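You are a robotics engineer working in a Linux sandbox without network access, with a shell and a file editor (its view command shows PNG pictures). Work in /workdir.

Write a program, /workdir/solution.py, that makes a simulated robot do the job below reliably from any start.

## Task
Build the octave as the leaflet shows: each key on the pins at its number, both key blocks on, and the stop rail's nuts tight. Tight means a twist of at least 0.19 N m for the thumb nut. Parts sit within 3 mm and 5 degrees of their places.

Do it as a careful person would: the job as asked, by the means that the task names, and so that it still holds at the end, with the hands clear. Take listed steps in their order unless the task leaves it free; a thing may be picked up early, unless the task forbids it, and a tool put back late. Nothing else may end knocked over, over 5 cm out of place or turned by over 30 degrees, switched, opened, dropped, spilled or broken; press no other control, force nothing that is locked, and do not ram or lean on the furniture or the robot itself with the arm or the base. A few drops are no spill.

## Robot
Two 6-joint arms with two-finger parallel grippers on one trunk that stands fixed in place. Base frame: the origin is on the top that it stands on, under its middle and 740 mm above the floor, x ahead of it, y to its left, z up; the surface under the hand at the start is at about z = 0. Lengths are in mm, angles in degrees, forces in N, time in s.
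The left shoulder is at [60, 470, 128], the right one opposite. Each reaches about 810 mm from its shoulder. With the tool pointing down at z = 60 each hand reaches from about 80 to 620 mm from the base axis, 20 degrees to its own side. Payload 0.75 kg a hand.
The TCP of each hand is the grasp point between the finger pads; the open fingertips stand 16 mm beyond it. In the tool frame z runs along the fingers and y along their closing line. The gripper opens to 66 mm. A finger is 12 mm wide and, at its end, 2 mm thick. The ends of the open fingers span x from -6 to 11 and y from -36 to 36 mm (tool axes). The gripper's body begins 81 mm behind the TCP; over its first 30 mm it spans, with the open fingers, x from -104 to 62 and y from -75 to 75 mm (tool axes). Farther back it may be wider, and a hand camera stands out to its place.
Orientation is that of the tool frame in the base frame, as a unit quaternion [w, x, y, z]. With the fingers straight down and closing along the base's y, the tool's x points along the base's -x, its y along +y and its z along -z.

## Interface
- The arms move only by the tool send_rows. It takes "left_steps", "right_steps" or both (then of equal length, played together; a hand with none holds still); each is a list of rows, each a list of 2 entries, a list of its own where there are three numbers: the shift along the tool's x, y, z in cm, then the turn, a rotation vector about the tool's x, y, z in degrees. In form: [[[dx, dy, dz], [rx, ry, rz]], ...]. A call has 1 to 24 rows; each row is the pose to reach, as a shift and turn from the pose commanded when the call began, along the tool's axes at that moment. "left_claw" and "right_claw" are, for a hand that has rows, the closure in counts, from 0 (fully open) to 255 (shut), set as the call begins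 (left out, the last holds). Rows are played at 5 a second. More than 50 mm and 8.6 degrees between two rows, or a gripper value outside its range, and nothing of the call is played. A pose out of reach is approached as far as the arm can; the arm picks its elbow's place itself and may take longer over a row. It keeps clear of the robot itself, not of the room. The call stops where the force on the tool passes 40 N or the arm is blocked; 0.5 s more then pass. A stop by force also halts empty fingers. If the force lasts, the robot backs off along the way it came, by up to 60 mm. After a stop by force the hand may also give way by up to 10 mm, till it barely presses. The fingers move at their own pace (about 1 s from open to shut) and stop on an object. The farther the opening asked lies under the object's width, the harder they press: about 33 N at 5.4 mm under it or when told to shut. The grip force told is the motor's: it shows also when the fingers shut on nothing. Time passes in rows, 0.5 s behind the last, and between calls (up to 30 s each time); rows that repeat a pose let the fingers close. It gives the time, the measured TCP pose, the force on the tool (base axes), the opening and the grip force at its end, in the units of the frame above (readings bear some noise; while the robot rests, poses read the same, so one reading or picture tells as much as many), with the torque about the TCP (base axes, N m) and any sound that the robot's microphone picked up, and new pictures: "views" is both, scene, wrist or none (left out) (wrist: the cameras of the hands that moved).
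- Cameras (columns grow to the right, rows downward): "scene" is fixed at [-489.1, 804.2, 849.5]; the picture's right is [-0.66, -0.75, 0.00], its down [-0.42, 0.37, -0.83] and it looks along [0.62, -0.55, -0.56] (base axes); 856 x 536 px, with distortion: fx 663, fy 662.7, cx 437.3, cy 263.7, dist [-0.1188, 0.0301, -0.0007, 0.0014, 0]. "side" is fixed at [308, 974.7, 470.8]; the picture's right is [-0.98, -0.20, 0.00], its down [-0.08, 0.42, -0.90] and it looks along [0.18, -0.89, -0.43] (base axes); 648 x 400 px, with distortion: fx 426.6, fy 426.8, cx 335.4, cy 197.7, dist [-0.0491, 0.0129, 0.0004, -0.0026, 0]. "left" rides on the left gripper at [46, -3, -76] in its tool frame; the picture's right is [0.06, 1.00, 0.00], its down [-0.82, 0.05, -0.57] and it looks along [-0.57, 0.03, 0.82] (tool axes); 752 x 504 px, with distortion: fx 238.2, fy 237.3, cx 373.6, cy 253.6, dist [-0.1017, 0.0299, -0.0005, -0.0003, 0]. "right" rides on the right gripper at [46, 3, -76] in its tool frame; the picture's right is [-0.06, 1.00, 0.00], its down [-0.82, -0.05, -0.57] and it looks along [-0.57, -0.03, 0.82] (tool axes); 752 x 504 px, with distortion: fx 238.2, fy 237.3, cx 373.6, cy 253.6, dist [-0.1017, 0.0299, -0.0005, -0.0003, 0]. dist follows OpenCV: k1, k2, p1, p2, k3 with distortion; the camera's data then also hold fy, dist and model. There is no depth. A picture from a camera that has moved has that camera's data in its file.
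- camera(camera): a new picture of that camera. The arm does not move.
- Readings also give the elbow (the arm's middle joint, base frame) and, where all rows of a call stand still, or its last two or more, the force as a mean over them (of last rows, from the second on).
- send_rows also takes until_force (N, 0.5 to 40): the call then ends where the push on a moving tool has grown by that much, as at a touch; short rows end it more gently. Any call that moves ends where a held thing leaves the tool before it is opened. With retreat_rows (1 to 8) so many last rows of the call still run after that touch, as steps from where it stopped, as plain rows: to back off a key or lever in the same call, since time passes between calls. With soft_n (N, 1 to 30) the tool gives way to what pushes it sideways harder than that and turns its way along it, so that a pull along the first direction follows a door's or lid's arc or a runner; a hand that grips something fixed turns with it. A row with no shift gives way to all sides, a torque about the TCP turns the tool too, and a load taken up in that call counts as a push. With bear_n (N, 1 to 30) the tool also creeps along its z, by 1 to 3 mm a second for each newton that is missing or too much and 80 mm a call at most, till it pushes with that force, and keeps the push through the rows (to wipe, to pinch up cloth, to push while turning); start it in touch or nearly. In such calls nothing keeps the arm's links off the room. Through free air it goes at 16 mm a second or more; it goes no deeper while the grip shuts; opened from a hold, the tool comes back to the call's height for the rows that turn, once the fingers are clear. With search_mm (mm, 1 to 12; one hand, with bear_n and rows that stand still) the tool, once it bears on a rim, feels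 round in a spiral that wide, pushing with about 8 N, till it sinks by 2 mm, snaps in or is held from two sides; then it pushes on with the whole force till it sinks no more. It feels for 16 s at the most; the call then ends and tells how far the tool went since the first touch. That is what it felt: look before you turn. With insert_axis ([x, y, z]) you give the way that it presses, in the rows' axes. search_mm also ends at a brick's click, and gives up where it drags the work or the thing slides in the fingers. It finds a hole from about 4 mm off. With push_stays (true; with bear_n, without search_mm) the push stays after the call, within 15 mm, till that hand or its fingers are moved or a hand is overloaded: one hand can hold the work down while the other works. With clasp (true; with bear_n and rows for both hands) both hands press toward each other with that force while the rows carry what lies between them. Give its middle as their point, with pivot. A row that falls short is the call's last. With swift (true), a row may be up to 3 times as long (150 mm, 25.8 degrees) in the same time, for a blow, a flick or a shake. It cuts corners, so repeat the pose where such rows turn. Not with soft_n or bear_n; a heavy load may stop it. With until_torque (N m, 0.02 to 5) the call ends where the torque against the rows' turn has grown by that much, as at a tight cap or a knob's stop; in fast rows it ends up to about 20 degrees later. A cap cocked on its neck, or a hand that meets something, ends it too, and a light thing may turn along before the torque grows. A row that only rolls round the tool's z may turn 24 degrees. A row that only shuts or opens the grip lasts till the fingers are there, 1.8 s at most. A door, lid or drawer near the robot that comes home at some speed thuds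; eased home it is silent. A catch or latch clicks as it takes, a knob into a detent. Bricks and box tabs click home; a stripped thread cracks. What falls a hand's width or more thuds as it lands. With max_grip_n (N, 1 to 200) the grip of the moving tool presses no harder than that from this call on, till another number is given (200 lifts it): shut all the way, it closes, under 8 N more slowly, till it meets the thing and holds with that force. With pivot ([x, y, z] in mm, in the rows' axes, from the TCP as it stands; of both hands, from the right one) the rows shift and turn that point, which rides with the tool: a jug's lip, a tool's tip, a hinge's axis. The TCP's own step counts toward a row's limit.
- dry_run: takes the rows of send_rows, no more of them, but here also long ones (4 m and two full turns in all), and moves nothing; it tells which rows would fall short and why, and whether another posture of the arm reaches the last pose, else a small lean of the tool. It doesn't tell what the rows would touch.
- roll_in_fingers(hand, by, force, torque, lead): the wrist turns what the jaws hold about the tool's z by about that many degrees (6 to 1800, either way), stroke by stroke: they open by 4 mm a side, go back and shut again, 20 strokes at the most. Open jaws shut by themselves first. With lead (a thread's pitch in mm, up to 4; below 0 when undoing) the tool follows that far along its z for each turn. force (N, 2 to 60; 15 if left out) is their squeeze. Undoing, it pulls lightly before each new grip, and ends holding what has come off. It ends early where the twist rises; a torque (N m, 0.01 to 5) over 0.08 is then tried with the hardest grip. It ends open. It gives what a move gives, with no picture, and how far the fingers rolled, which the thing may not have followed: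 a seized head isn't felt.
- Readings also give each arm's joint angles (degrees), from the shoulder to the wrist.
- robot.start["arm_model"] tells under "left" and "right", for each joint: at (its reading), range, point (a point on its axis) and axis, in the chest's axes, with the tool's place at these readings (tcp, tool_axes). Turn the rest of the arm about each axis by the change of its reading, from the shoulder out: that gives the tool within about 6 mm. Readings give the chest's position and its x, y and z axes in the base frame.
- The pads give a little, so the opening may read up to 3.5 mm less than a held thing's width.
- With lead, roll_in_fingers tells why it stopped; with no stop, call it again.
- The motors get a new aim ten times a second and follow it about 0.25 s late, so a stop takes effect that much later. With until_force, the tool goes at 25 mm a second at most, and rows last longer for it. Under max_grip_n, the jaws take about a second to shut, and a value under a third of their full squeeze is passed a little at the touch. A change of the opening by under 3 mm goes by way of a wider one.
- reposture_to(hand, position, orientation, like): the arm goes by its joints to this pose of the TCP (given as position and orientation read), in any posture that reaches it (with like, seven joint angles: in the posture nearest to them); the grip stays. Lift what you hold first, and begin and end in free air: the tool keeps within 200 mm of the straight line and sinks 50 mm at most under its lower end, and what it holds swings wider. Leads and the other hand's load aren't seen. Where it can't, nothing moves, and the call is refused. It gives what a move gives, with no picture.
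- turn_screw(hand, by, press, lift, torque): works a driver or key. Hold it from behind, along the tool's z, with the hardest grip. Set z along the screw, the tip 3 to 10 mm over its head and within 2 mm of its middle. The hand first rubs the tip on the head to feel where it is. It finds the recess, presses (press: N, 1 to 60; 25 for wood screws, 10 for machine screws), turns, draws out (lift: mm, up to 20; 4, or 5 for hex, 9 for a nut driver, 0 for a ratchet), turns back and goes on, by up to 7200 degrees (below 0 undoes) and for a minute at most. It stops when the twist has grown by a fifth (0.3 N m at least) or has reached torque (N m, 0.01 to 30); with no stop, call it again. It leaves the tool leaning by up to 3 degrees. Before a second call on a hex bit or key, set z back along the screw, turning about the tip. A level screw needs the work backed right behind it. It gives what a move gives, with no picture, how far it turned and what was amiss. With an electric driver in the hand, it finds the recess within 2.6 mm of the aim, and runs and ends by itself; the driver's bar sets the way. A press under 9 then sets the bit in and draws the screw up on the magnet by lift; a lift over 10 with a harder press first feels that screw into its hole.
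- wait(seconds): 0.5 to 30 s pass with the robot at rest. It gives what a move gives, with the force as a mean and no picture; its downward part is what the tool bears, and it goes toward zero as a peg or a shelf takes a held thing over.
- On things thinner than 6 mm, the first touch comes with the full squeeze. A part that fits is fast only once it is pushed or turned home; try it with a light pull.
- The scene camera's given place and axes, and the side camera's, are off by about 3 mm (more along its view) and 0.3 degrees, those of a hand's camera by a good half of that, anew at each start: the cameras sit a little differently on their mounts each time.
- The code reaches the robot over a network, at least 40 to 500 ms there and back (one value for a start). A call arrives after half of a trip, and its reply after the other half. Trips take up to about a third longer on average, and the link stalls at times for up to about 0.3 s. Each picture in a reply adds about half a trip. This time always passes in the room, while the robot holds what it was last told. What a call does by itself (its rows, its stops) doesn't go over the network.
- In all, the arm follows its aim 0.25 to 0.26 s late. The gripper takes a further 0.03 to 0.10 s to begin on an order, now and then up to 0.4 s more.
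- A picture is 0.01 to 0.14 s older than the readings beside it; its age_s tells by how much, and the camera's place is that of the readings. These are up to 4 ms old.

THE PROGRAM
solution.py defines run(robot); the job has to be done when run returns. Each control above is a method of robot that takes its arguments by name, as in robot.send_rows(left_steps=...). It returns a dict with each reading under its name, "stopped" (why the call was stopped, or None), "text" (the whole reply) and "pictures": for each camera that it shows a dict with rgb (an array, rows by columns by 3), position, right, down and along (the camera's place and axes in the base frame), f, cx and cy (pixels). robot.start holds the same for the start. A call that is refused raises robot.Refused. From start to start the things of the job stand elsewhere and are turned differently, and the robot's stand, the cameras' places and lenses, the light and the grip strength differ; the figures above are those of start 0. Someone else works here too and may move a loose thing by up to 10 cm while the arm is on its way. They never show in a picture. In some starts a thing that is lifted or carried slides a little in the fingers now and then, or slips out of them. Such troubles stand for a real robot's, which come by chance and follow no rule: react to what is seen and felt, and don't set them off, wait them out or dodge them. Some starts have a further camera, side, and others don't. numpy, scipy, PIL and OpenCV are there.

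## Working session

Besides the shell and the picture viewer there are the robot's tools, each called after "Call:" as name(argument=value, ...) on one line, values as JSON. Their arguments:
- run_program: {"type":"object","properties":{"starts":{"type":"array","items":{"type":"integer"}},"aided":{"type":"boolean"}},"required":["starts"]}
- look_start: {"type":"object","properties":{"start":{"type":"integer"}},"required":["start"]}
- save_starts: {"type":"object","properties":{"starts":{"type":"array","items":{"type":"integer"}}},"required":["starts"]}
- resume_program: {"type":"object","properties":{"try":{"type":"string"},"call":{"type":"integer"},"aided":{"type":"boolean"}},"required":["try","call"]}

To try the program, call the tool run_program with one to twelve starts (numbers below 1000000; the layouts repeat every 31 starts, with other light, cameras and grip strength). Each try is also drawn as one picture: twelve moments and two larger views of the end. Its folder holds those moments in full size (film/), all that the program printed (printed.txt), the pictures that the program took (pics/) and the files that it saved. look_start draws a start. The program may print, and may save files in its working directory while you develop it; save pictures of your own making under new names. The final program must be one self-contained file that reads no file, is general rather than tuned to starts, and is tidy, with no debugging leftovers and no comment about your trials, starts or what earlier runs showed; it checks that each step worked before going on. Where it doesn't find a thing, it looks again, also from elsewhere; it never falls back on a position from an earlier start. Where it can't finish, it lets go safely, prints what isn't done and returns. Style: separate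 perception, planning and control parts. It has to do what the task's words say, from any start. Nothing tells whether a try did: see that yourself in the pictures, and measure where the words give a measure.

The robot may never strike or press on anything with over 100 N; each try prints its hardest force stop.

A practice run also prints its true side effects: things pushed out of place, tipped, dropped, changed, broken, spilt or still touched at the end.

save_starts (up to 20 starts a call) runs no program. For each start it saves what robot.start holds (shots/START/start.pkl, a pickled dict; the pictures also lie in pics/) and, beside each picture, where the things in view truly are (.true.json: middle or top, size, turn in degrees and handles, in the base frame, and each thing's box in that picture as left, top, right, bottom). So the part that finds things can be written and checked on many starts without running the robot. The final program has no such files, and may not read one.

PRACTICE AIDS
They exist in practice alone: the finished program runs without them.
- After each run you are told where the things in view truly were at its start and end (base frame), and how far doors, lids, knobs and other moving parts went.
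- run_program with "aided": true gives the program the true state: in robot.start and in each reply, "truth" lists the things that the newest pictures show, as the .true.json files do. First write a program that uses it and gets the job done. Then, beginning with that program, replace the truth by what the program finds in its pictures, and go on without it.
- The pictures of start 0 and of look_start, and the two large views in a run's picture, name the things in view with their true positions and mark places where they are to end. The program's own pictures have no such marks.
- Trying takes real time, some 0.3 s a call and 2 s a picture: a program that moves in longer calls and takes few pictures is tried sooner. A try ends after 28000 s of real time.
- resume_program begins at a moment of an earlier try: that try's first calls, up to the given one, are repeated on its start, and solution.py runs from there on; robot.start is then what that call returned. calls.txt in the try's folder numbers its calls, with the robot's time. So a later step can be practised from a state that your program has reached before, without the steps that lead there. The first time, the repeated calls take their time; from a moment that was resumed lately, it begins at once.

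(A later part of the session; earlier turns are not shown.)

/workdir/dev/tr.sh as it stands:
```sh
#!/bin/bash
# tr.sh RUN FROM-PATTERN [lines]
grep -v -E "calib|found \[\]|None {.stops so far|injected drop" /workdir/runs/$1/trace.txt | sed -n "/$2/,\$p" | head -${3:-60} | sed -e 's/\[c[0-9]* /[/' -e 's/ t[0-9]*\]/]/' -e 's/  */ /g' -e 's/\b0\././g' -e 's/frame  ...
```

```bash
cd /workdir; cat src/46_scene.py src/45_fallen.py
```

```text
# ----------------------------------------------------------------------------
# Perception: what is known of the scene
# ----------------------------------------------------------------------------

NEARBY = (4, 4, 2, 0.4, 0.4, 1.5)
RESTING, SLANTING = (10, 10, 2, 0.5, 0.5, 5), (10, 10, 2, 4, 1.5, 5)
IN_HAND = (3, 0.7, 2, 1.2, 5, 0.8)
NUT_IN_HAND = (2, 0.7, 2, 0.2, 0.5, 0.1)


class Load:
    """A part in a hand: the grip that was planned, and the part's pose in the tool's axes."""

    def __init__(self, arm, part, grip, in_hand):
        self.arm, self.part, self.grip, self.in_hand = arm, part, grip, in_hand
        self.width = part.width_in(grip)
        self.share = 0.95

    def is_held(self):
        return self.arm.opening() > self.width - 5

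    def tool_for(self, placement):
        return placement @ inv(self.in_hand)


class Scene:
    """The frame, the parts and the walls, kept up to date from pictures."""

    def __init__(self, shoulders, walls):
        self.parts = parts_in_order()
        self.frame = None
        self.assembly = FRAME
        self.falls = []
        self.walls = walls
        self.robot = [Solid(prism_corners(20, 0, 55, 0, 900))]
        for x, y, _ in shoulders:
            self.robot += [Solid(prism_corners(x, y, radius, 0, top)) for radius, top in ((112, 20), (74, 82), (52, 175))]

    def loose(self):
        return [part for part in self.parts if part.seat is None]

    def missing(self):
        return [part for part in self.loose() if part.pose is None]

    def set_seat(self, part, seat):
        """Note that the part sits on the frame or, with None, that it does not."""
        part.seen_at(self.frame @ (part.seat if seat is None else seat))
        part.seat, part.pose = seat, None
        self.assembly = self.assembled()

    def take_as_seated(self, part, placement):
        """If a part at this pose is on its pins, or about to slide down them, note that it sits there."""
        for seat in part.seats:
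            error = to_twist(inv(self.frame @ seat) @ placement)
            if norm(error[:2]) < 4 and error[2] < part.entry + 5 and norm(error[3:]) < 18:
                return self.set_seat(part, seat)

    def haunts(self, part):
        """Where a part that was lost may be: there, or where others fell that it can be taken for."""
        places = []
        for place in [part.lost_at, *(place for other, place in self.falls[::-1] if other.width == part.width)]:
            if place is not None and all(norm(place[:2, 3] - other[:2, 3]) > 70 for other in places):
                places.append(place)
        return places[:4]

    def assembled(self, but=None):
        """The frame with the parts that are on it, as one shape."""
        shape = Shape()
        shape.include(FRAME, np.eye(4))
        for part in self.parts:
            if part.seat is not None and part is not but:
                shape.include(part.shape, part.seat, 0.5 if part.number else 0.1)
        return shape

    def things(self, but=None):
        """The solids of the frame with all that is on it, and of the loose parts."""
        lying = [solid for part in self.loose() if part is not but and part.pose is not None
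                 for solid in part.shape.body(part.pose)]
        return self.assembly.body(self.frame) + lying

    def obstacles(self, but=None):
        """All that a hand has to keep clear of; a part that has gone out of sight may still be where it was."""
        hidden = [solid for part in self.missing() if part is not but and part.last_seen is not None
                  for solid in part.shape.body(part.last_seen)]
        return self.things(but) + hidden + placed(PINS, self.frame) + self.robot

    def surroundings(self):
        """The walls, and the room behind the frame that the leaflet stands in."""
        leaflet = [(x + 0.25 * z, y, z) for x in (182, 400) for y in (-270, 270) for z in (0, 320)]
        return [Solid(leaflet).placed(flat(*self.frame[:2, 3], 0)), *self.walls.solids()]

    def find_frame(self, picture, blockers=()):
        """Update the frame's pose; returns whether the picture shows it."""
        fit = fit_shape(self.assembly, [picture], self.frame, NEARBY, blockers=blockers, expected=levelled(self.frame))
        if not fit.good(60, 0.62):
            yaws = yaw_of(self.frame) + np.arange(-24, 25, 3.0)
            fit = search_frame(self.assembly, picture.behind(blockers), self.frame[:2, 3], 114, yaws, NEARBY)
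        if fit.good(60, 0.62):
            self.frame = fit.pose
        return fit.good(60, 0.62)

    def refit(self, part, placement, pictures):
        """The best fit of a loose part near a pose."""
        slanting = np.abs(placement[2, :3]).max() < 0.999 and part.shape is not NUT
        spread = SLANTING if slanting else STANDING if part.shape is BLOCK else RESTING
        level = level_axes(part, placement)
        things = self.things(but=part)
        for offsets, enough in (((0,), 0.93), ((0, -5, 5), 0.85), ((0, -5, 5, -11, 11), 0)):
            guesses = [placement @ level @ shift(x, y) @ inv(level) for x in offsets for y in offsets]
            fit = best_fit(part.shape_at(placement), pictures, guesses, spread, blockers=things, pivot=level)
            if fit.good(40, enough):
                break
        return fit

    def track(self, part, picture):
        """Refine the pose of a loose part from close by; returns whether it is about where it was."""
        fit = self.refit(part, part.pose, [picture])
        if part.shape is NUT and quarter_turns(part.pose) % 2 == 0:
            flipped = self.refit(part, part.pose @ FLIPPED, [picture])
            fit = flipped if flipped.share > fit.share + 0.04 else fit
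        other = part.number and self.number_of(picture, fit.pose, KEYS) not in (None, part.number)
        enough = 0.55 if not stands_plainly(part.pose) else 0.7 if part.shape is BLOCK else 0.78
        found = fit.good(40, enough) and not other
        if found:
            part.seen_at(fit.pose)
        return found

    def review(self, pictures):
        """Check the frame and the loose parts that lie under these pictures; what is gone is missing from now on."""
        def above(placement, radius):
            return [picture for picture in pictures if norm(picture.eye[:2] - placement[:2, 3]) < radius]
        for picture in above(self.frame, 220):
            if self.find_frame(picture):
                break
        for part in self.loose():
            if part.pose is not None and above(part.pose, 180):
                fit = self.refit(part, part.pose, above(part.pose, 180))
                if fit.good(40, 0.8):
                    part.seen_at(fit.pose)
                elif fit.seen >= 40 and fit.share < 0.6:
                    part.pose = None

    def find_fallen(self, parts, pictures):
        """Look for parts that may lie on their side or on top of other things; the best fits come first."""
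        things = self.things() + self.robot
        pictures = [picture.behind(self.robot) for picture in pictures]

        def ignore(spot):
            far = min(norm(picture.eye[:2] - spot[:2]) for picture in pictures) > 260
            return far or any(solid.depth(np.array(spot)) > -4 for solid in things)
        found = []
        for part in parts:
            finder = {BLOCK: fallen_block_fits, RAIL: toppled_rail_fits, NUT: fallen_nut_fits}.get(part.shape, fallen_key_fits)
            for rough in [*finder(pictures, part, ignore), fit_anyhow(part, pictures, part.last_seen)]:
                fit = fit_anyhow(part, pictures, rough.pose, reaches=(2.5, 1.5), blockers=things)
                if fit.good(90 if part.shape is NUT else 200, 0.6):
                    found.append((part, fit))
        for part, fit in sorted(found, key=lambda pair: -long_share(pair[1])):
            if part.pose is None and self._has_room(part, fit.pose):
                part.seen_at(fit.pose)

    def _has_room(self, part, placement):
        core = apply(placement, np.linspace(-0.8, 0.8, 25)[:, None] * (part.length / 2, 0, 0) + part.middle)
        free = all(solid.depth(core).max() < 0 for solid in self.things() + self.robot)
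        return free and part.corners(placement)[:, 2].min() > -6

    def find_seated(self, part, pictures):
        """The pose of a part that was let go on its seat, or None if the pictures do not show it there."""
        self.find_frame(pictures[-1])
        pictures[-1].frame = self.frame
        pictures = [picture.moved(self.frame @ inv(picture.frame)) for picture in pictures]
        others = self.assembled(but=part).body(self.frame)
        guesses = [self.frame @ shift(z=height) @ part.seat for height in (0, 3, 6, 10)]
        spread = (0.6, 0.6, 4, 0.1, 0.1, 0.1) if part.shape is NUT else (1, 1, 4, 1, 2, 1)
        fit = best_fit(part.shape, pictures, guesses, spread, blockers=others)
        return fit.pose if fit.good(25, 0.55) else None

    def in_place(self, part, placement):
        if placement is None:
            return False
        error = to_twist(inv(self.frame @ part.seat) @ placement)
        corners = np.concatenate([solid.corners for solid in part.shape.solids])
        middle, corner = (6.0, 9.0) if part.shape is RAIL else (2.8, 4.5)  # the nuts draw the rail down
        return norm(error[:3]) < middle and norm(apply(from_twist(error), corners) - corners, axis=1).max() < corner

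    def track_load(self, load, picture):
        """Update how the part lies in the hand; returns whether it was seen there."""
        pivot = shift(*apply(inv(load.in_hand), (2.5, 0, 16)))
        before = picture.tool @ load.in_hand
        spread = NUT_IN_HAND if load.part.shape is NUT else IN_HAND
        fit = fit_shape(load.part.shape, [picture], before, spread, (4, 2.5, 1.5), pivot=pivot)
        for slides, drops, pitches in (((0, -4, 4), (0, -4), (0,)), ((0, -6, 6), (0, -3, -7), (0, -5, 5, -10, 10, -16, 16))):
            if fit.good(25, load.share - 0.06):
                break
            guesses = [before @ pivot @ shift(x, 0, z) @ turn("y", pitch) @ inv(pivot)
                       for x in slides for z in drops for pitch in (pitches[:1] if load.part.shape is NUT else pitches)]
            other = best_fit(load.part.shape, [picture], guesses, spread, pivot=pivot)
            fit = other if other.good(25, fit.share + 0.04) else fit
        if fit.good(25, 0.55):
            load.in_hand, load.share = inv(picture.tool) @ fit.pose, fit.share
        return fit.good(25, 0.55)

    def discover(self, picture):
        """Look in the picture for the parts that are missing. Returns what needs a closer look:
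        the shapes and poses of blocks, and of keys whose number could not be read."""
        wanted = {part.shape for part in self.missing()}
        hints = []
        for fit, kind in find_keys(picture, self._taken) if wanted - {BLOCK, RAIL, NUT} else ():
            if not self.name_key(picture, fit.pose, kind):
                hints.append((KEY_SHAPES[kind[0]], fit.pose))
        for shape, finder in ((RAIL, find_rails), (NUT, find_nuts), (BLOCK, find_blocks)):
            for fit in finder(picture.behind(self.things() + self.robot), self._taken) if shape in wanted else ():
                if shape is BLOCK:
                    hints.append((shape, fit.pose))
                else:
                    self.assign(shape, fit.pose)
        self.walls.measure(picture)
        return hints

    def assign(self, shape, placement):
        """Take the thing that lies there for a missing part of that shape, by its side if there are two."""
        side = "left" if placement[1, 3] > self.frame[1, 3] else "right"
        wanted = [part for part in self.missing() if part.shape is shape]
        if wanted and not self._taken(placement[:3, 3]):
            max(wanted, key=lambda part: part.side == side).seen_at(placement)

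    def name_key(self, picture, placement, kind):
        """Take the key that lies there for the one whose number it bears; returns whether that was legible."""
        number = self.number_of(picture, placement, kind)
        if number and self.parts[number - 1].seat is None:
            self.parts[number - 1].seen_at(placement)
        return number is not None

    def examine(self, shape, placement, pictures):
        """Settle from closer pictures what a hint is; returns whether they were enough for that."""
        if shape is not BLOCK:
            keys = find_keys(pictures[-1], lambda spot: norm(spot[:2] - placement[:2, 3]) > 40)
            return any([self.name_key(pictures[-1], fit.pose, kind) for fit, kind in keys])
        outline = block_silhouette(pictures[0].behind(self.things()), placement)[0]
        guesses = [placement, *(outline @ shift(y=y) for y in (0, -7, 7))]
        best, other = either_way(BLOCK, pictures, guesses, self.things())
        sure = best.good(80, 0.7) and end_share(best) > max(0.62, end_share(other) + 0.25 / len(pictures))
        if sure:
            self.assign(BLOCK, best.pose)
        return sure or best.share < 0.45

    @staticmethod
    def number_of(picture, key, kind):
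        """The number printed on a key, if the picture shows it beyond doubt."""
        matches, worth = read_label(picture, key)
        second, best = sorted(kind, key=lambda number: matches[number - 1])[-2:]
        clear = worth > 0.25 and matches[best - 1] > max(0.8, matches[second - 1] + 0.025)
        return best if clear else None

    def on_frame(self, point):
        return (np.abs(apply(inv(self.frame), point)[:2]) < (180, 132)).all()

    def _taken(self, spot):
        """Whether something known, or the leaflet, stands at this spot, or it is off the table."""
        point = np.array([spot[0], spot[1], 6.0])
        beyond = point[0] > self.walls.back + 30 or point[1] < self.walls.right - 60
        solids = self.things() + self.robot + self.surroundings()[:1]
        return beyond or self.on_frame(point) or any(solid.depth(point) > -5 for solid in solids)


# ----------------------------------------------------------------------------
# Perception: parts that have fallen, and may lie on their side or on top of other things
# ----------------------------------------------------------------------------


def round_spots(picture, radii):
    """Spots that are darker than a ring of one of these radii round them, as points 13 mm over the table."""
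    colours, valid, points = near_view(picture, 13.0, 1.0, 1.2 * picture.eye[2])
    red = np.log(cv2.GaussianBlur(colours[..., 0], (0, 0), 1.2).clip(0) + 15)
    rings = [[np.roll(red, np.round(radius * np.array([np.cos(a), np.sin(a)])).astype(int), (0, 1))
              for a in np.arange(8) * np.pi / 4] for radius in radii]
    depth = cv2.GaussianBlur(np.max(np.min(rings, 1), 0) - red, (0, 0), 1.0)
    peaks = valid & (depth > 0.12) & (depth >= cv2.dilate(depth, np.ones((9, 9))))
    return points[peaks][np.argsort(-depth[peaks])[:40]]


def spots_in_space(pictures, finder, height, ignore):
    """Where the spots that two of the pictures show lie in space; then those of one picture, at the given height."""
    heights = np.r_[height, np.arange(4.0, 104.0, 1.5)]
    rays = []
    for picture in pictures:
        sights = finder(picture) - picture.eye
        rays.append(picture.eye + sights * ((heights[:, None] - picture.eye[2]) / sights[:, 2])[..., None])
    found = []
    for first, second in combinations(rays, 2):
        misses = norm(first[:, :, None] - second[:, None], axis=3)
        found += [(first[misses[:, i, j].argmin(), i] + second[misses[:, i, j].argmin(), j]) / 2
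                  for i, j in np.argwhere(misses.min(0) < 1.8)]
    chosen = []
    for spot in chain(found, *(ray[0] for ray in rays)):
        if all(norm(spot - other) > 5 for other in chosen) and not ignore(spot):
            chosen.append(spot)
    return chosen


def tilted_guesses(pictures, key, spot, anchor, roll, yaws):
    """Poses that put this point of a key on the spot, each with how well the pictures' edges bear it out."""
    guesses = []
    for pitch in range(-15, 16, 3):
        tilted = shift(z=spot[2]) @ turn("y", pitch) @ turn("x", roll) @ shift(*np.negative(anchor))
        if key.corners(tilted)[:, 2].min() > -9:
            shape = Shape()
            shape.include(key.shape_at(tilted), tilted)
            places = np.c_[np.broadcast_to(spot[:2], (len(yaws), 2)), yaws]
            rating, coverage = np.transpose([rate_places(shape, picture, places, 2, 70) for picture in pictures], (1, 0, 2))
            merit = ((rating * coverage).sum(0) + 0.1) / (coverage.sum(0) + 0.4)
            guesses.append((merit.max(), flat(*places[merit.argmax()]) @ tilted))
    return guesses


def level_axes(part, placement):
    """Level axes through a placed part's middle, as a pose on the part."""
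    return inv(placement) @ pose(levelled(placement)[:3, :3], apply(placement, part.middle))


def fit_anyhow(part, pictures, guess, **options):
    """Fit a part that may lie at any slant."""
    spread = {NUT: (5, 5, 5, 2, 2, 15), RAIL: (8, 8, 0.5, 1, 1, 4)}.get(part.shape, (8, 8, 8, 20, 4, 4))
    fit = fit_shape(part.shape_at(guess), pictures, guess, spread, pivot=level_axes(part, guess), **options)
    if quarter_turns(fit.pose) != quarter_turns(guess):
        fit = fit_shape(part.shape_at(fit.pose), pictures, fit.pose, spread, pivot=level_axes(part, fit.pose), **options)
    return fit


def fallen_key_fits(pictures, key, ignore):
    """Fits of the key to what shows its lead weight, or its balance hole from above or below."""
    yaws = np.arange(0, 360, 1.5)
    guesses = []
    for spot in spots_in_space(pictures, partial(round_spots, radii=(8, 10.5)), 13.0, ignore):
        for sign in (1, -1):
            guesses += tilted_guesses(pictures, key, spot, (LEAD_X, 6.3 * sign, LEAD_Z), 90 * sign, yaws)
    for finder, z, roll in ((mortise_spots, BUTTON_TOP, 0), (partial(round_spots, radii=(4.5,)), 0, 180)):
        for spot in spots_in_space(pictures, finder, BUTTON_TOP, ignore):
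            guesses += tilted_guesses(pictures, key, spot, (balance_pin_x(key.number), 0, z), roll, yaws)
    best = [guess for _, guess in sorted(guesses, key=lambda pair: -pair[0])[:8]]
    rolled = [key.rolled(guess, roll) for guess in best[:4] for roll in (-30, 30)]
    return [fit_anyhow(key, pictures, guess) for guess in best + rolled]


def fallen_nut_fits(pictures, nut, ignore):
    """Fits of the nut, either way up, to what shows its hole, and on its rim to brass on the mat."""
    guesses = []
    for spot in spots_in_space(pictures, partial(round_spots, radii=(4.5, 6, 7.5)), NUT_HEIGHT, ignore):
        guesses += [shift(*spot - NUT_HEIGHT * UP) @ way for way in (np.eye(4), FLIPPED)]
    for place in distinct_places(pictures, NUT_HEIGHT, 22, 22, brass_colour, ignore):
        guesses += [place @ turn("z", yaw) @ nut.resting(90) for yaw in range(0, 360, 30)]
    fits = [fit_anyhow(nut, pictures, guess, reaches=(4, 2.5, 1.5)) for guess in guesses]
    return [fit for fit in fits if is_brass(pictures, fit.pose)]


def is_brass(pictures, nut):
    points = apply(nut, prism_corners(0, 0, 8.5, NUT_HEIGHT - RIM_HEIGHT, NUT_HEIGHT))
    colours = np.concatenate([picture.colours(points)[picture.shows(points)] for picture in pictures]).clip(0) + 10
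    return len(colours) > 8 and np.median(colours[:, 0] / colours[:, 2]) > 1.6


def distinct_places(pictures, *bar):
    """The places of bars that the pictures show, those nearest to the middle of their views first."""
    places = []
    for place in chain(*(bar_places(picture, *bar, 2) for picture in pictures)):
        if all(norm(place[:2, 3] - other[:2, 3]) > 10 for other in places):
            places.append(place)
    middle = np.mean([picture.eye[:2] for picture in pictures], axis=0)
    return sorted(places, key=lambda place: norm(place[:2, 3] - middle))[:4]


def fallen_block_fits(pictures, block, ignore):
    """Fits of the block, on each of its long faces, to a dark thing that lies on the mat, on keys or against them."""
    def fits_at(places, reaches):
        middles = [place @ TURNED if abs(wrapped(yaw_of(place) - yaw_of(block.lost_at))) > 90 else place for place in places]
        return [fit_anyhow(block, pictures, middle @ turn("x", 90 * quarter) @ shift(*-block.middle), reaches=reaches)
                for middle in middles for quarter in range(4)]
    best = None
    for top, pitches in ((44, (0,)), (58, (-13, 13)), (70, (0,)), (104, (0,))):
        places = [shift(z=top - 22) @ place @ turn("y", pitch)
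                  for place in distinct_places(pictures, top, 142, 44, block_colour, ignore) for pitch in pitches]
        fits = [fit for fit in [best, *fits_at(places, (12, 8, 5, 3, 2, 1.5))] if fit and fit.seen > 150]
        best = max(fits, key=long_share, default=None)
        if best and long_share(best) > 0.75:
            break
    if best is None:
        return []
    middle = best.pose @ shift(*block.middle) @ turn("x", -90 * quarter_turns(best.pose))
    return fits_at([middle @ shift(x) for x in (0, -5, 5)], (5, 3, 2, 1.5))


def toppled_rail_fits(pictures, rail, ignore):
    """Fits of the rail to what lies on the mat, on any of its long faces."""
    places = [levelled(either_way(RAIL, pictures, [place])[0].pose)
              for place in distinct_places(pictures, RAIL_HEIGHT, 240, 14, rail_colour, ignore)]
    return [fit_anyhow(rail, pictures, place @ rail.resting(roll_by_felt(pictures, place))) for place in places]
```

```bash
cd /workdir; dev/tr.sh 023_start123 '===== right thumb' 45 170; echo; dev/tr.sh 023_start130 '===== stop rail' 36 190
```

```text
[p177] ===== right thumb nut [560.3, -492.0, 2.0, -.0]
[p177] plan ('right', .0, 'x-2 z2.5 cam180 zdir[ . . -1.]', None)
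[p178] track T [('70/.96', [560.6, -493.5, 4.0, -.0]), ('86/.48', [562.5, -493.6, 13.7, -.0, 'r180p-0'])]
[p178] grasped 24.0 26
[p179] load T 86/.48 slid [ .62 -.07 -1.03 -.01 .11 -. ] 24.0
[p179] REPLY send_rows None {'heard': 'thud'}
[p179] INJECT right thumb nut [332.7, -308.6, 101.7, .0] .0
[p179] look_over 0 right thumb nut [310.3, -290.1, 101.6, -.0]
[p185] review []
[p185] found [('right thumb nut', [332.5, -308.4, 2.6, -.4])] -641 791
[p185] plan ('right', .0, 'x-2 z2.5 cam180 zdir[ . . -1.]', None)
[p186] track T [('70/.97', [332.5, -309.3, 1.8, -.4]), ('86/.49', [333.4, -309.3, 14.1, -.4, 'r180p0'])]
[p186] grasped 23.7 26
[p187] load T 86/.49 slid [ .75 -. -1.47 . .16 -. ] 23.7
[p187] REPLY send_rows None {'heard': 'thud'}
[p187] INJECT right thumb nut [369.8, -169.3, 99.9, 85.8] .0
[p187] look_over 0 right thumb nut [372.1, -158.4, 100.3, 92.2]
[p192] review []
[p192] FALLEN right thumb nut 5 None true [('tural key', [382.0, -124.0, 50.0], 0, -88.0), ('sharp key', [408.0, -114.0, 50.0], 0, -88.0)]
[p192] look_over 0 right thumb nut [310.3, -290.1, 101.6, -.0]
[p196] review []
[p196] FALLEN right thumb nut 4 None true [('key block', [291.0, -160.0, 42.0], 0, -88.0), ('tural key', [382.0, -124.0, 50.0], 0, -88.0)]
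[p199] look_over 1 right thumb nut [372.1, -158.4, 100.3, 92.2]
[p204] review []
[p204] FALLEN right thumb nut 5 [577.0, -152.8, 15.6, -51.2, 'r89p0'] true [('sharp key', [408.0, -114.0, 50.0], 0, -88.0), ('sharp key', [407.0, -87.0, 50.0], 0, -87.0)]
[p204] plan ('right', 151.0, 'x-0 z6.7 cam-90 zdir[-. .74 -.67]', [508.9, -330.9, 2.6, -51.2, 'r-12p-0'])
[p205] track False [('22/.46', [568.4, -158.8, 15.6, 128.7, 'r-89p-0'])]
[p205] PRINT right thumb nut: it is not where it was seen
[p205] look_over 0 right thumb nut [577.0, -152.8, 15.6, -51.2, 'r89p0']
[p208] review []
[p208] FALLEN right thumb nut 3 None true [('sharp key', [408.0, -114.0, 50.0], 0, -88.0), ('sharp key', [407.0, -87.0, 50.0], 0, -87.0)]
[p208] look_over 0 right thumb nut [372.1, -158.4, 100.3, 92.2]
[p213] review []
[p213] FALLEN right thumb nut 5 None true [('tural key', [382.0, -124.0, 50.0], 0, -88.0), ('sharp key', [408.0, -114.0, 50.0], 0, -88.0)]
[p216] look_over 1 right thumb nut [577.0, -152.8, 15.6, -51.2, 'r89p0']
[p219] review []
[p219] FALLEN right thumb nut 3 None true [('sharp key', [408.0, -114.0, 50.0], 0, -88.0), ('sharp key', [407.0, -87.0, 50.0], 0, -87.0)]
[p219] look_over 1 right thumb nut [372.1, -158.4, 100.3, 92.2]
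[p224] review []
[p224] FALLEN right thumb nut 5 None true [('tural key', [382.0, -124.0, 50.0], 0, -88.0), ('sharp key', [408.0, -114.0, 50.0], 0, -88.0)]
[p224] PRINT GAVE UP not found
[p224] ===== left thumb nut [428.3, -472.8, 1.3, .0]
[p224] plan ('right', 2.8, 'x-2 z3.8 cam180 zdir[-.17 . -.98]', [240.0, 120.0, .0, -90.0])
[p225] track T [('66/.96', [429.2, -474.1, 2.4, -.0]), ('82/.66', [429.1, -474.1, 20.6, .0, 'r-180p-0'])]
[p225] grasped 24.0 26

[p167] ===== stop rail [659.2, 420.4, .0, 108.8]
[p167] plan ('left', 2.8, 'x-68 z4.4 cam180 zdir[ .47 . -.88]', None)
[p168] track T [('162/.95', [660.0, 421.4, -1.4, -71.4])]
[p168] grasped 12.7 14
[p169] load T 162/.95 slid [ .31 -.77 .37 -.11 -.11 -.5 ] 12.7
[p169] INJECT stop rail [399.2, 263.6, 101.1, -81.4] .0
[p169] look_over 0 stop rail [343.9, 232.6, 99.5, -83.3]
[p174] review []
[p174] FALLEN stop rail 5 [470.8, 313.4, 10.6, -25.3, 'r179p0'] true [('stop rail', [468.0, 316.0, 6.0], 180, 155.0), ('sharp key', [365.0, 16.0, 50.0], 0, -84.0)]
[p174] plan ('left', 18.6, 'x50 z6.5 cam0 zdir[-. -. 1.]', [447.9, 325.6, 12.7, -25.3, 'r-126p-0'])
[p175] track T [('168/.96', [471.7, 312.4, 8.6, 154.4, 'r-179p1'])]
[p175] grasped 12.7 14.0
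[p175] put_down [447.9, 325.6, 12.7, -25.3, 'r-126p-0'] 12.7
[p175] plan ('left', 4.2, 'x0 z6.0 cam-0 zdir[-. -1. -.]', [451.6, 333.3, 4.3, -25.3, 'r38p-0'])
[p176] track T [('108/.82', [439.5, 331.8, 10.2, 157.0, 'r90p0'])]
[p177] track T [('115/.84', [436.7, 333.3, 11.9, 157.2, 'r90p0'])]
[p177] grasped 10.8 12.0
[p177] put_down [451.6, 333.3, 4.3, -25.3, 'r38p-0'] 10.8
[p177] plan ('left', 3.2, 'x-68 z3.8 cam180 zdir[ .34 . -.94]', None)
[p178] track False [('153/.43', [441.6, 325.3, -2.1, -25.6])]
[p178] PRINT stop rail: it is not where it was seen
[p178] look_over 0 stop rail [452.2, 334.7, .0, -25.3]
[p181] review []
[p181] FALLEN stop rail 3 [432.0, 325.0, 10.9, 154.3, 'r180p-0'] true [('stop rail', [430.0, 326.0, 6.0], 180, 155.0), ('sharp key', [365.0, 16.0, 50.0], 0, -84.0)]
[p181] plan ('left', 16.5, 'x0 z6.5 cam-180 zdir[ . -. 1.]', [417.9, 325.6, 12.7, 154.3, 'r126p-0'])
[p182] track T [('125/.98', [438.5, 322.0, 5.0, -25.9, 'r180p-0'])]
[p183] track T [('121/.98', [439.9, 321.5, 3.8, -25.9, 'r180p-0'])]
[p183] grasped 12.7 14.0
[p183] put_down [417.9, 325.6, 12.7, 154.3, 'r126p-0'] 12.7
[p183] plan ('left', 4.1, 'x0 z6.0 cam-0 zdir[-. -1. -.]', [418.4, 326.7, 4.3, 154.3, 'r38p-0'])
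[p184] track T [('114/.84', [414.2, 329.1, 10.6, 153.9, 'r90p-0'])]
[p185] track T [('116/.84', [412.8, 330.1, 11.4, 153.8, 'r90p0'])]
[p185] grasped 12.7 12.0
[p185] put_down [418.4, 326.7, 4.3, 154.3, 'r38p-0'] 12.7
[p185] plan ('left', 3.2, 'x-68 z3.8 cam180 zdir[ .34 . -.94]', None)
[p186] track False [('162/.68', [431.6, 326.9, .3, -27.8])]
```

```bash
cd /workdir; cat src/48_plan.py
```

```text
# ----------------------------------------------------------------------------
# Planning: grips, places to set a part down, and ways through the air
# ----------------------------------------------------------------------------

SAFE_HEIGHT = 100.0
PICK_HOVER = 30.0
LEAST_EASE = 4.0
PICK_CLEARANCE, RELEASE_CLEARANCE = 14.0, 6.0


class Plan:
    """One move of a part by one arm, from its source to a seat on the frame or else to a free spot,
    to which it is carried or slid."""

    def __init__(self, cost, arm, source, grip, seat=None, spot=None, slide=False):
        self.cost, self.arm, self.source, self.grip = cost, arm, source, grip
        self.seat, self.spot, self.slide = seat, spot, slide


def hand_solids(tool, opening):
    return finger_shape(round(opening)).body(tool) + placed(HAND_BODY, tool)


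def crowding(tool, opening, obstacles):
    """A cost that grows as the fingers or the hand's body come near other things."""
    fingers = finger_shape(round(opening)).body(tool)
    room, body = gap(fingers, obstacles, 5.0), gap(placed(HAND_BODY, tool), [TABLE, *obstacles], 20.0)
    sunk = min(0.0, *(solid.low[2] for solid in fingers))
    return 0.1 * (5 - room) ** 2 + 3 * max(0.0, 1 - room) + 0.02 * (20 - body) ** 2 + sunk ** 2


def pick_opening(tool, width, obstacles):
    """The cost of a pick and the opening for it, which is narrower where other things stand close."""
    best = (np.inf, None)
    for penalty, clearance in ((0.0, PICK_CLEARANCE), (0.8, 9.0), (2.0, 5.0)):
        if penalty < best[0]:
            best = min(best, (penalty + crowding(tool, width + clearance, obstacles), width + clearance))
    return best


def hovering(placement, grip):
    """The tool's pose from which it goes straight to this grip on a placed part."""
    tool = placement @ grip
    way = UP - tool[2, 1] * tool[:3, 1] if is_plain(grip) else -tool[:3, 2]
    return shift(*PICK_HOVER * unit(way)) @ tool


def strain(arm, part, tool, lift):
    """A cost for a pose near the arm's limits or like one from which the part got nowhere;
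    infinite if the arm has no room for corrections there."""
    ease = arm.ease(tool, lift)
    if ease <= LEAST_EASE:
        return np.inf
    likeness = sum(np.exp(-norm(to_twist(inv(tool) @ other) / (60, 60, 60, 25, 25, 25)) ** 2) for other in part.dead_ends)
    return 0.04 * max(0.0, 10 - ease) ** 2 + 0.015 * max(0.0, 46 - arm.kinematics.base_gap(tool)) ** 2 + 4 * likeness


def over_seat(part, seat, height):
    """The part's pose in the frame at a height over its seat. Low down, a key's front is
    dipped, so that it is on its front pin too before the fingers let go."""
    if not part.number or height > 20:
        return shift(z=height) @ seat
    dip = np.clip(np.degrees((height - 3.5) / 155), 0, 2.5)
    return shift(z=height) @ seat @ shift(balance_pin_x(part.number)) @ turn("y", -dip) @ shift(-balance_pin_x(part.number))


def release_height(scene, part, seat, grip):
    """How low over its seat the part can be brought before the opened fingers touch its neighbours."""
    neighbours = scene.assembly.solids + PINS
    fingers = finger_shape(round(part.width + RELEASE_CLEARANCE))
    for height in np.arange(0.0, 20.0):
        if gap(fingers.body(over_seat(part, seat, height) @ grip), neighbours, 1.0) >= 1.0:
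            return height
    return 20.0


def stages(scene, part, seat, grip):
    """The heights over its seat at which the part is checked while it is lowered; at the last it is let go."""
    if part.shape is NUT:
        return [THREAD_START - 0.5]
    lowest = release_height(scene, part, seat, grip)
    return [part.entry - 8, lowest] if lowest < part.entry - 10 else [lowest]


def seeking_way(part, seat, top, bottom):
    """Poses in the frame that lead slowly down while swaying about, so that the part finds its pins."""
    sway = np.array([1.5, 1.3, 0.35 if part.shape is not NUT else 0.0])
    heights = np.linspace(top, bottom, 44)
    return [over_seat(part, seat, height) @ flat(*(sway * np.sin(np.array([0.9, 1.27, 0.55]) * step)))
            for step, height in enumerate(heights)]


def pick_options(scene, arm, part, placement, grips):
    """The ways in which the arm can take the part lying so, the plainest grips first:
    the grip's own cost, the whole cost, the part's pose as it is gripped, and the grip."""
    obstacles = scene.obstacles(but=part) + scene.surroundings()
    for cost, grip in grips:
        for source in (placement @ turned for turned in part.turns):
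            tool = source @ grip
            extra = strain(arm, part, tool, PICK_HOVER) if tool[2, 2] < -0.6 and abs(tool[2, 1]) < 0.7 else np.inf
            if extra < np.inf:
                yield cost, cost + extra + pick_opening(tool, part.width_in(grip), obstacles)[0], source, grip


def cheaper(cost, plan):
    return cost < (plan.cost if plan else np.inf)


def plan_seating(scene, arm, part, placement):
    """The best way for this arm to bring the part lying so to its seat, or None."""
    best = None
    for least, cost, source, grip in pick_options(scene, arm, part, placement, part.grips):
        if not cheaper(least, best):
            break
        for seat in part.seats if cheaper(cost, best) else ():
            total = cost + strain(arm, part, scene.frame @ seat @ grip, part.entry + 10)
            total += seating_cost(scene, part, seat, grip) if cheaper(total, best) else 0.0
            if cheaper(total, best):
                best = Plan(total, arm, source, grip, seat=seat)
    return best


def seating_cost(scene, part, seat, grip):
    if part.shape is NUT:
        return (1 + unit(seat[:2, 3]) @ seat[:2, 0]) / 2
    highest = 11.0 if part.number else 6.0
    height = release_height(scene, part, seat, grip)
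    body = gap(placed(HAND_BODY, seat @ grip), scene.assembly.solids + PINS, 12.0)
    return 0.1 * height + max(0.0, height - highest) + 0.05 * (12 - body) ** 2


def free_spots(scene, part, yaws, near):
    """Poses on the table where the part would lie clear of everything, the nearest first."""
    obstacles = scene.obstacles(but=part) + scene.surroundings()
    spots = [flat(x, y, yaw) for x in range(150, 661, 30) for y in range(-540, 601, 30) for yaw in yaws]
    for spot in sorted(spots, key=lambda spot: norm(spot[:2, 3] - near)):
        if not scene.on_frame(spot[:3, 3]) and gap(part.shape.body(spot), obstacles, 25.0) >= 25.0:
            yield spot


def stopovers(scene, part, taker):
    """Where the part can be laid down for the arm that is to seat it. For a nut, the top of a
    key block may be the only such place that both hands reach."""
    seat = scene.frame @ part.seats[0]
    near = (260, scene.frame[1, 3] + taker.outward * (170 if part.shape is NUT else 260))
    yaws = range(0, 360, 45) if part.shape is NUT else [yaw_of(seat) + yaw for yaw in (0, 180, 90)]
    spots = list(islice(free_spots(scene, part, yaws, near), 80))
    for block in scene.parts if part.shape is NUT else ():
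        if block.shape is BLOCK and block.seat is not None:
            spots += [scene.frame @ block.seat @ flat(10, 0, yaw, BLOCK_HEIGHT) for yaw in yaws]
    return spots


def plan_fetch(scene, arms, part):
    """The best way to bring the part to a spot from which it can be seated, or None."""
    seat = scene.frame @ part.seats[0]
    if part.shape is NUT:
        taker = min(arms, key=lambda arm: norm(arm.kinematics.shoulder - seat[:3, 3]))
    else:
        taker = next(arm for arm in arms if arm.side == part.side)
    options = {}
    for arm in arms:
        for _, cost, source, grip in pick_options(scene, arm, part, part.pose, part.fetch_grips):
            key = (arm, id(grip)) if part.shape is NUT else len(options)
            if key not in options or cost < options[key].cost:
                options[key] = Plan(cost, arm, source, grip)
    obstacles = scene.obstacles(but=part) + scene.surroundings()
    best = None
    for rank, spot in enumerate(stopovers(scene, part, taker)):
        for option in sorted(options.values(), key=lambda option: option.cost):
            cost, tool = option.cost + 0.02 * rank, spot @ option.grip
            if not cheaper(cost, best):
                break
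            cost += strain(option.arm, part, tool, PICK_HOVER)
            cost += crowding(tool, part.width_in(option.grip) + PICK_CLEARANCE, obstacles) if cheaper(cost, best) else 0.0
            onward = plan_seating(scene, taker, part, spot) if cheaper(cost, best) else None
            if onward and onward.cost < 10:
                best = Plan(cost, option.arm, option.source, option.grip, spot=spot)
    return best


def plan_slide(scene, arms, part):
    """The best way to draw the part by its end over the table to a spot from which it can be seated, or None."""
    obstacles = scene.obstacles(but=part) + scene.surroundings()
    room = min(8.0, gap(part.shape.body(part.pose), obstacles, 8.0) - 0.5)
    options = [Plan(cost, arm, source, grip) for arm in arms
               for _, cost, source, grip in pick_options(scene, arm, part, part.pose, part.slide_grips)]
    best = None
    for step in sorted(product(range(-180, 181, 30), repeat=2), key=norm):
        for option in sorted(options, key=lambda option: option.cost)[:6]:
            cost, spot = option.cost + norm(step) / 60, shift(*step) @ option.source
            way = [shift(*np.multiply(step, share)) @ option.source for share in np.linspace(0.1, 1, 10)]
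            cost += strain(option.arm, part, spot @ option.grip, PICK_HOVER) if cheaper(cost, best) else 0.0
            if cheaper(cost, best) and all(gap(part.shape.body(place), obstacles, room) >= room for place in way):
                cost += max(crowding(place @ option.grip, part.width, obstacles) for place in way)
                onward = plan_seating(scene, option.arm, part, spot)
                if onward and cheaper(cost + onward.cost, best):
                    best = Plan(cost + onward.cost, option.arm, option.source, option.grip, spot=spot, slide=True)
    return best


def turnings(scene, arms, part, placement, quarters):
    """The best ways to take the part lying so and to roll it till it would settle by one of these
    quarter turns from upright. Their spots are round the origin."""
    rolls = [(slant / 30 + (0, 4, 5, 4)[quarter], part.resting(90 * quarter + sign * slant)) for quarter in quarters
             for slant in part.slants[quarter % 2] for sign in ((1, -1) if slant else (1,))]
    plans, endings = [], {}
    for arm in arms:
        for _, cost, source, grip in pick_options(scene, arm, part, placement, part.righting_grips):
            cost += (np.degrees(np.arcsin((source @ grip)[2, 1])) / 12) ** 2
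            if id(grip) not in endings:
                opening = part.width_in(grip) + RELEASE_CLEARANCE
                endings[id(grip)] = sorted(((extra + crowding(held @ grip, opening, []), held) for extra, held in rolls
                                            if (held @ grip)[2, 2] < -0.45), key=lambda pair: pair[0])[:2]
            plans += [Plan(cost + extra, arm, source, grip, spot=held) for extra, held in endings[id(grip)]]
    return sorted(plans, key=lambda plan: plan.cost)


def onward_cost(scene, arms, part, placement):
    """A cost for what remains to be done with a part that has been laid down so."""
    if quarter_turns(placement):
        on_flank = quarter_turns(placement) % 2
        plans = turnings(scene, arms, part, placement, (0,) if on_flank else (1, 3))
        return plans[0].cost + (0 if on_flank else 8) if plans else np.inf
    plans = (plan_seating(scene, arm, part, placement) for arm in arms)
    return 0.0 if any(plan and plan.cost < 10 for plan in plans) else 2.0


def plan_righting(scene, arms, part):
    """The best way to set a toppled part on its foot or, as a step toward that, on its flank or in the open; or None."""
    options = [plan for quarters in ((0,), (1, 3), (2,)) for plan in turnings(scene, arms, part, part.pose, quarters)[:6]]
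    options.sort(key=lambda option: option.cost)
    obstacles = scene.obstacles(but=part) + scene.surroundings()
    yaws = yaw_of(part.pose) + np.array([0, 30, -30, 90, -90, 180])
    near = np.clip(np.abs(part.pose[:2, 3]), (280, 330), (520, 420)) * (1, np.sign(part.pose[1, 3]))
    best, tried = None, []
    for spot in islice(free_spots(scene, part, yaws, near), 900):
        far = norm(spot[:2, 3] - near) / 80 + abs(wrapped(yaw_of(spot) - yaws[0])) / 90
        for option in takewhile(lambda option: cheaper(option.cost + far + 1, best), options):
            held, opening = spot @ option.spot, part.width_in(option.grip) + RELEASE_CLEARANCE
            cost = option.cost + far + strain(option.arm, part, held @ option.grip, SAFE_HEIGHT)
            if cheaper(cost + 1, best):
                cost += crowding(held @ option.grip, opening, obstacles) - crowding(held @ option.grip, opening, [])
            if cheaper(cost + 1, best):
                lying = part.settled(held)
                onward = next((known for other, known in tried if norm(to_twist(inv(other) @ lying)) < 45), None)
                if onward is None:
                    onward = onward_cost(scene, arms, part, lying)
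                    tried.append((lying, onward))
                if cheaper(cost + onward, best):
                    best = Plan(cost + onward, option.arm, option.source, option.grip, spot=held)
        if best and len(tried) > (15 if best.cost < options[0].cost + 8 else 60):
            break
    return best


def plan_move(scene, arms, part):
    """Straight to the seat if that goes well, else by way of a better spot."""
    if quarter_turns(part.pose):
        return plan_righting(scene, arms, part)
    plans = [plan_seating(scene, arm, part, part.pose) for arm in arms]
    best = min(filter(None, plans), key=lambda plan: plan.cost + 2 * (plan.arm.side != part.side), default=None)
    for planner in (plan_fetch, plan_slide) if stands_plainly(part.pose) else (plan_fetch,):
        if best is None or best.cost >= 10:
            plan = planner(scene, arms, part)
            best = plan if plan and cheaper(plan.cost + 3, best) else best
    return best


def in_the_way(scene, part, plan):
    """The loose part that has to be moved first, since it leaves the fingers no room; or None."""
    if part.corners(part.pose)[:, 2].min() > 4 or abs(part.pose[2, 0]) > 0.05:
        return None
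    solids, needed = part.shape.body(part.pose), 15.0
    if plan:
        solids, needed = hand_solids(plan.source @ plan.grip, part.width_in(plan.grip) + 5), 1.0
    gaps = {other: gap(solids, other.shape.body(other.pose), needed) for other in scene.loose()
            if other is not part and other.pose is not None}
    return min((other for other in gaps if gaps[other] < needed), key=gaps.get, default=None)


def resting_place(scene, load):
    """Where to leave a held part: where it lay, if that was flat on the table, or else on the nearest free spot."""
    part, source = load.part, load.part.last_seen
    if np.abs(source[2, :3]).max() > 0.999 and part.corners(source)[:, 2].min() < 4:
        return source
    lying = min((part.resting(roll) for roll in (0, 90, 180, 270)), key=lambda lying: (lying @ load.grip)[2, 2])
    obstacles = scene.obstacles(but=part) + scene.surroundings()
    for spot in free_spots(scene, part, yaw_of(source) + np.array([0, 45, -45, 90, -90]), source[:2, 3]):
        tool = spot @ lying @ load.grip
        if strain(load.arm, part, tool, SAFE_HEIGHT) + crowding(tool, load.width + PICK_CLEARANCE, obstacles) < 3:
            return spot @ lying
    return source


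def way_up(scene, load):
    """Tool poses that lift a part which has just been gripped, with a step aside if it lies under something."""
    tool, things = load.arm.tool(), scene.things(but=load.part)
    held = tool @ load.in_hand

    def rubbing(step):
        return 0.3 * norm(step) - sum(gap(load.part.shape.body(shift(*step, z) @ held), things, 0.0) for z in (6, 12, 20))
    aside = levelled(held)[:2, 1]
    step = min((aside * distance for distance in (0, 3, -3, 6, -6)), key=rubbing)
    return [shift(*step, 4) @ tool] * bool(step.any()) + [shift(*step, PICK_HOVER) @ tool]


def plan_way(scene, arm, goal, load=None):
    """Poses that lead the hand to the goal: up, across over everything on the table, and down.
    Wide turns are made where there is room for them."""
    carried = hand_solids(np.eye(4), arm.opening()) + (load.part.shape.body(load.in_hand) if load else [])
    tall = scene.surroundings() + scene.robot

    def raised(tool):
        lowest = min(solid.low[2] for solid in placed(carried, tool))
        return arm.within_reach(shift(z=max(0.0, SAFE_HEIGHT - lowest)) @ tool)

    def in_the_open(tool, turned=0.0, x=310):
        level = turn("z", turned) @ tool
        return raised(pose(level[:3, :3], (x, arm.outward * 290, tool[2, 3])))

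    first, last = raised(arm.tool()), raised(goal)
    detours = [[]] + [[in_the_open(tool, 0, x)] for x in (310, 410) for tool in (first, last)]
    detours += [[in_the_open(first, a), in_the_open(last, b)] for a in (0, -35, 35) for b in (0, -35, 35)]
    best, least = None, np.inf
    for detour in detours:
        way = [first, *detour, last, goal]
        route = arm.route(way, 220.0)
        if route is not None:
            squeeze = sum(25 - gap(placed(carried, arm.kinematics.forward(joints)), tall, 25.0) for joints in route)
            if squeeze + len(route) < least:
                best, least = way, squeeze + len(route)
            if squeeze < 1:
                break
    if best is None:
        raise OutOfReach(f"the {arm.side} hand has no way to {goal[:3, 3].round()}")
    return best


def roomy_view(scene, arm, view):
    """The nearest view that is within reach and clear of the walls and the leaflet."""
    tall = scene.surroundings()
    for step in sorted(product(range(-160, 161, 16), repeat=2), key=norm):
        moved = arm.within_reach(shift(*step) @ view)
        if gap(placed(HAND_BODY, moved), tall, 12.0) >= 12.0:
            return moved
    raise OutOfReach(f"the {arm.side} hand has no room at {view[:3, 3].round()}")


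def viewpoints(arm, near=None):
    """Hand poses that show the table on the arm's side; those round a given place come first."""
    outer = 580 if arm.side == "left" else -arm.walls.right - 115
    views = [(430, 170, -90, 0), (430, 320, -90, 0), (430, 460, -90, 0), (570, 440, 0, 0), (280, 460, 0, 10),
             (310, 430, -90, 0), (600, 330, -60, -10), (260, 300, -90, 0), (200, 290, 0, 15), (500, 460, -45, 0),
             (330, 400, -135, 0), (250, 120, -90, 0), (450, 245, -90, 0), (450, 390, -90, 0),
             (500, outer, 0, 5), (300, outer, 0, 10)]
    poses = [hand_pose(x, arm.outward * y, 200, arm.outward * yaw, lean) for x, y, yaw, lean in views]
    return poses if near is None else sorted(poses, key=lambda view: norm(view[:2, 3] - near[:2, 3]))


def overviews(scene, arm, part, attempt):
    """Hand poses that look from above across a part where it was lost, and along the way that it had come.
    Each attempt has another height and heading."""
    height, heading = ((200, 0), (165, 25), (220, -25), (150, 0))[attempt]
    end, start = (apply(placement, part.middle)[:2] for placement in (part.lost_at, part.last_seen))
    places = [end + aside * levelled(part.lost_at)[:2, 1] for aside in (-70, 0, 70)]
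    for back in (70, 140, 210):
        place = end + back * unit(start - end)
        if back < norm(start - end) + 50 and all(norm(place - other) > 40 for other in places):
            places.append(place)
    rows = [[hand_pose(*place, height, yaw_of(part.lost_at) + heading + yaw) @ shift(20) for place in places] for yaw in (90, -90)]
    return max(rows, key=lambda views: sum(min(arm.ease(view), 15) + gap(placed(HAND_BODY, view), scene.surroundings(), 12.0) / 4
                                           for view in views))


def close_views(scene, arm, shape, placement):
    """Hand poses that show a key's number from above, or a block's profile from its sides."""
    if shape is BLOCK:
        target, distance = apply(placement, (0, 0, 30)), 105
        attitudes = [(yaw + side, lean) for yaw, lean in ((0, -30), (0, -15), (35, -25), (-35, -25), (0, 0), (60, -20), (-60, -20))
                     for side in (90, -90)]
    else:
        target, distance = apply(placement, (35, 0, STICK_TOP)), 110
        attitudes = [(yaw, lean) for lean in (0, -20, 20) for yaw in (90, -90, 0, 180)]
    obstacles = scene.obstacles() + scene.surroundings()
    for yaw, lean in attitudes:
        view = hand_pose(*target, yaw_of(placement) + yaw, lean) @ shift(z=-distance)
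        near = arm.within_reach(view)
        if norm(near[:3, 3] - view[:3, 3]) < 40 and crowding(near, FULL_OPENING, obstacles) < 0.1 and arm.ease(shift(z=-5) @ near) > LEAST_EASE:
            yield near


def inspection_views(scene, arm, part):
    """Hand poses that show a part on the frame from the front and from the arm's side."""
    middle = scene.frame @ shift(-60, np.clip(part.seat[1, 3], -60, 60))
    return [middle @ hand_pose(-40, 0, 150, 0, -15), middle @ hand_pose(0, arm.outward * 70, 160, arm.outward * -60, -10)]


def calibration_views(arm):
    """Hand poses in the frame's axes that show it from many sides."""
    views = [(-70, 30, 200, 0, 0), (-110, 0, 135, -35, -15), (-20, 70, 135, 30, 5), (-40, 60, 150, -85, 0),
             (-10, 60, 135, -165, 15), (-60, 20, 120, -100, -20)]
    return [hand_pose(x, arm.outward * y, z, arm.outward * yaw, lean) for x, y, z, yaw, lean in views]
```

```bash
cd /workdir; dev/tr.sh 023_start123 '===== left thumb' 24 170 | tail -20; cat dev/w.py; grep -n "def " dev/core.py; cd dev; python3 w.py 023_start123 188 189 190 191 200 202 -p 15 -s 0.62 -c 3
```

```text
[p225] grasped 24.0 26
[p226] load T 82/.66 slid [ .35 .02 -.96 -. .05 . ] 24.0
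[p226] REPLY send_rows None {'heard': 'thud'}
[p226] INJECT left thumb nut [431.0, -474.1, 99.3, -.0] .0
[p226] look_over 0 left thumb nut [419.6, -442.8, 100.6, -4.5]
[p229] review []
[p229] found [('right thumb nut', [431.1, -472.7, 1.2, -.0])] -640 791
[p229] FALLEN left thumb nut 3 None true [('key block', [291.0, -160.0, 42.0], 0, -88.0), ('tural key', [382.0, -124.0, 50.0], 0, -88.0)]
[p229] look_over 0 left thumb nut [372.1, -158.4, 100.3, 92.2]
[p235] review []
[p235] FALLEN left thumb nut 6 None true [('tural key', [382.0, -124.0, 50.0], 0, -88.0), ('sharp key', [408.0, -114.0, 50.0], 0, -88.0)]
[p238] look_over 1 left thumb nut [419.6, -442.8, 100.6, -4.5]
[p241] review []
[p241] FALLEN left thumb nut 3 None true [('key block', [291.0, -160.0, 42.0], 0, -88.0), ('tural key', [382.0, -124.0, 50.0], 0, -88.0)]
[p241] look_over 1 left thumb nut [372.1, -158.4, 100.3, 92.2]
[p247] review []
[p247] FALLEN left thumb nut 6 None true [('tural key', [382.0, -124.0, 50.0], 0, -88.0), ('sharp key', [408.0, -114.0, 50.0], 0, -88.0)]
[p247] PRINT GAVE UP not found
[p247] PRINT Not done: right thumb nut, left thumb nut
[p247] end, real 2700
"""w.py RUN ids... [-p part] : tiles of pictures with the overlay of a part's believed pose (state after the picture)"""
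from core import *
import sys
a=sys.argv[1:];part=None;sc=0.75;cols=2;box=None
for f in('-p','-s','-c','-b'):
    if f in a:
        i=a.index(f);v=a[i+1];del a[i:i+2]
        if f=='-p':part=int(v)
        if f=='-s':sc=float(v)
        if f=='-c':cols=int(v)
        if f=='-b':box=list(map(int,v.split(',')))
L,P=loadrun(a[0]);ims=[];parts=parts_in_order()
for i in map(int,a[1:]):
    p=P[i];fits=[]
    if part is not None:
        try:st=P[i+1].meta['state']
        except IndexError:st=p.meta['state']
        T=st['parts'][part][0]
        if T is None:T=st['parts'][part][1]
        own=p.meta['state']['load']
        if own and own[1]==part:T=p.tool@(st['load'] or own)[2]
        if T is not None:fits=[(parts[part].shape_at(T),T)]
    ims.append(overlay(p,fits,sc,box,0.8))
sheet([ims[k:k+cols] for k in range(0,len(ims),cols)])
5:    def __init__(s,n):s.start=pickle.load(open(f'/workdir/shots/{n}/start.pkl','rb'))
6:def loadrun(run):
10:        def __missing__(s,i):
14:def overlay(pic,fits=(),s=2,box=None,gamma=1):
23:def plane(pic,T,O,A,B,a0,a1,b0,b1,sc,grid=10,gamma=1):
32:def sheet(rows,fn='/workdir/v/a.png'):
37:def restore(st,start=0):
46:def plot(x,ys,title='',W=250,H=220,lim=None):
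```

View /workdir/v/a.png

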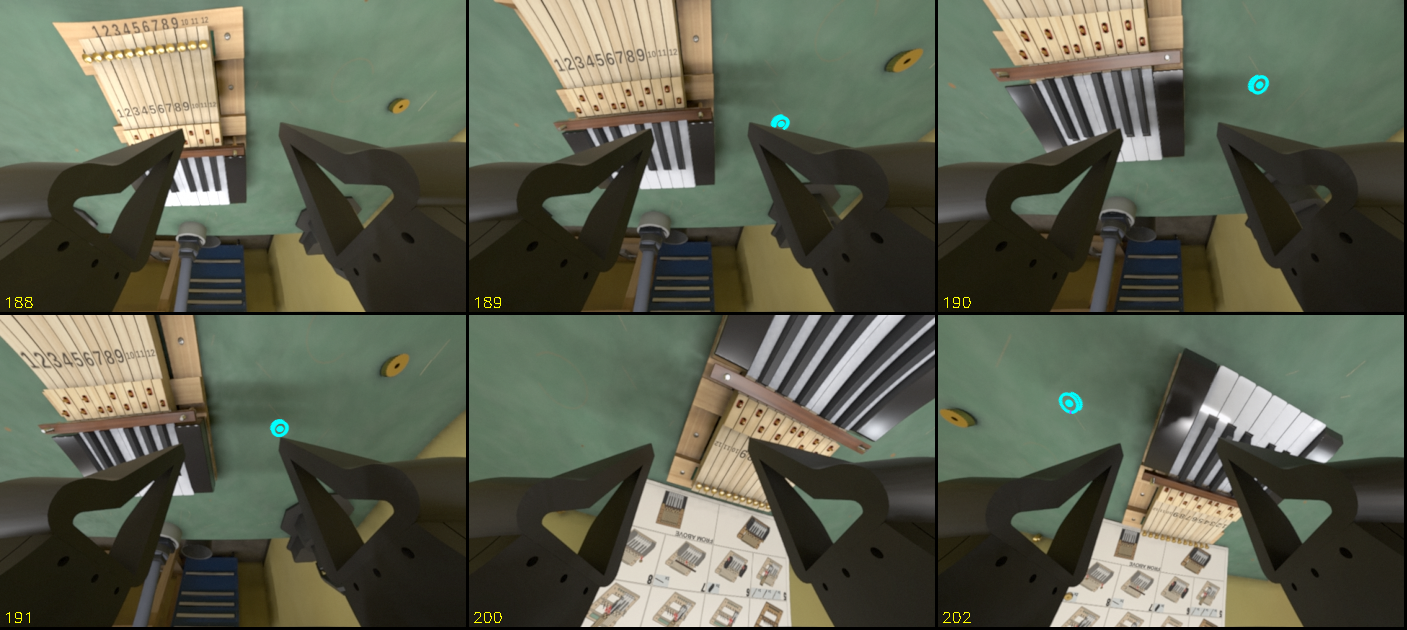

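```bash
cd /workdir/dev; python3 w.py 023_start123 203 204 205 206 207 208 -p 15 -s 0.62 -c 3
```

```text
(no output)
```

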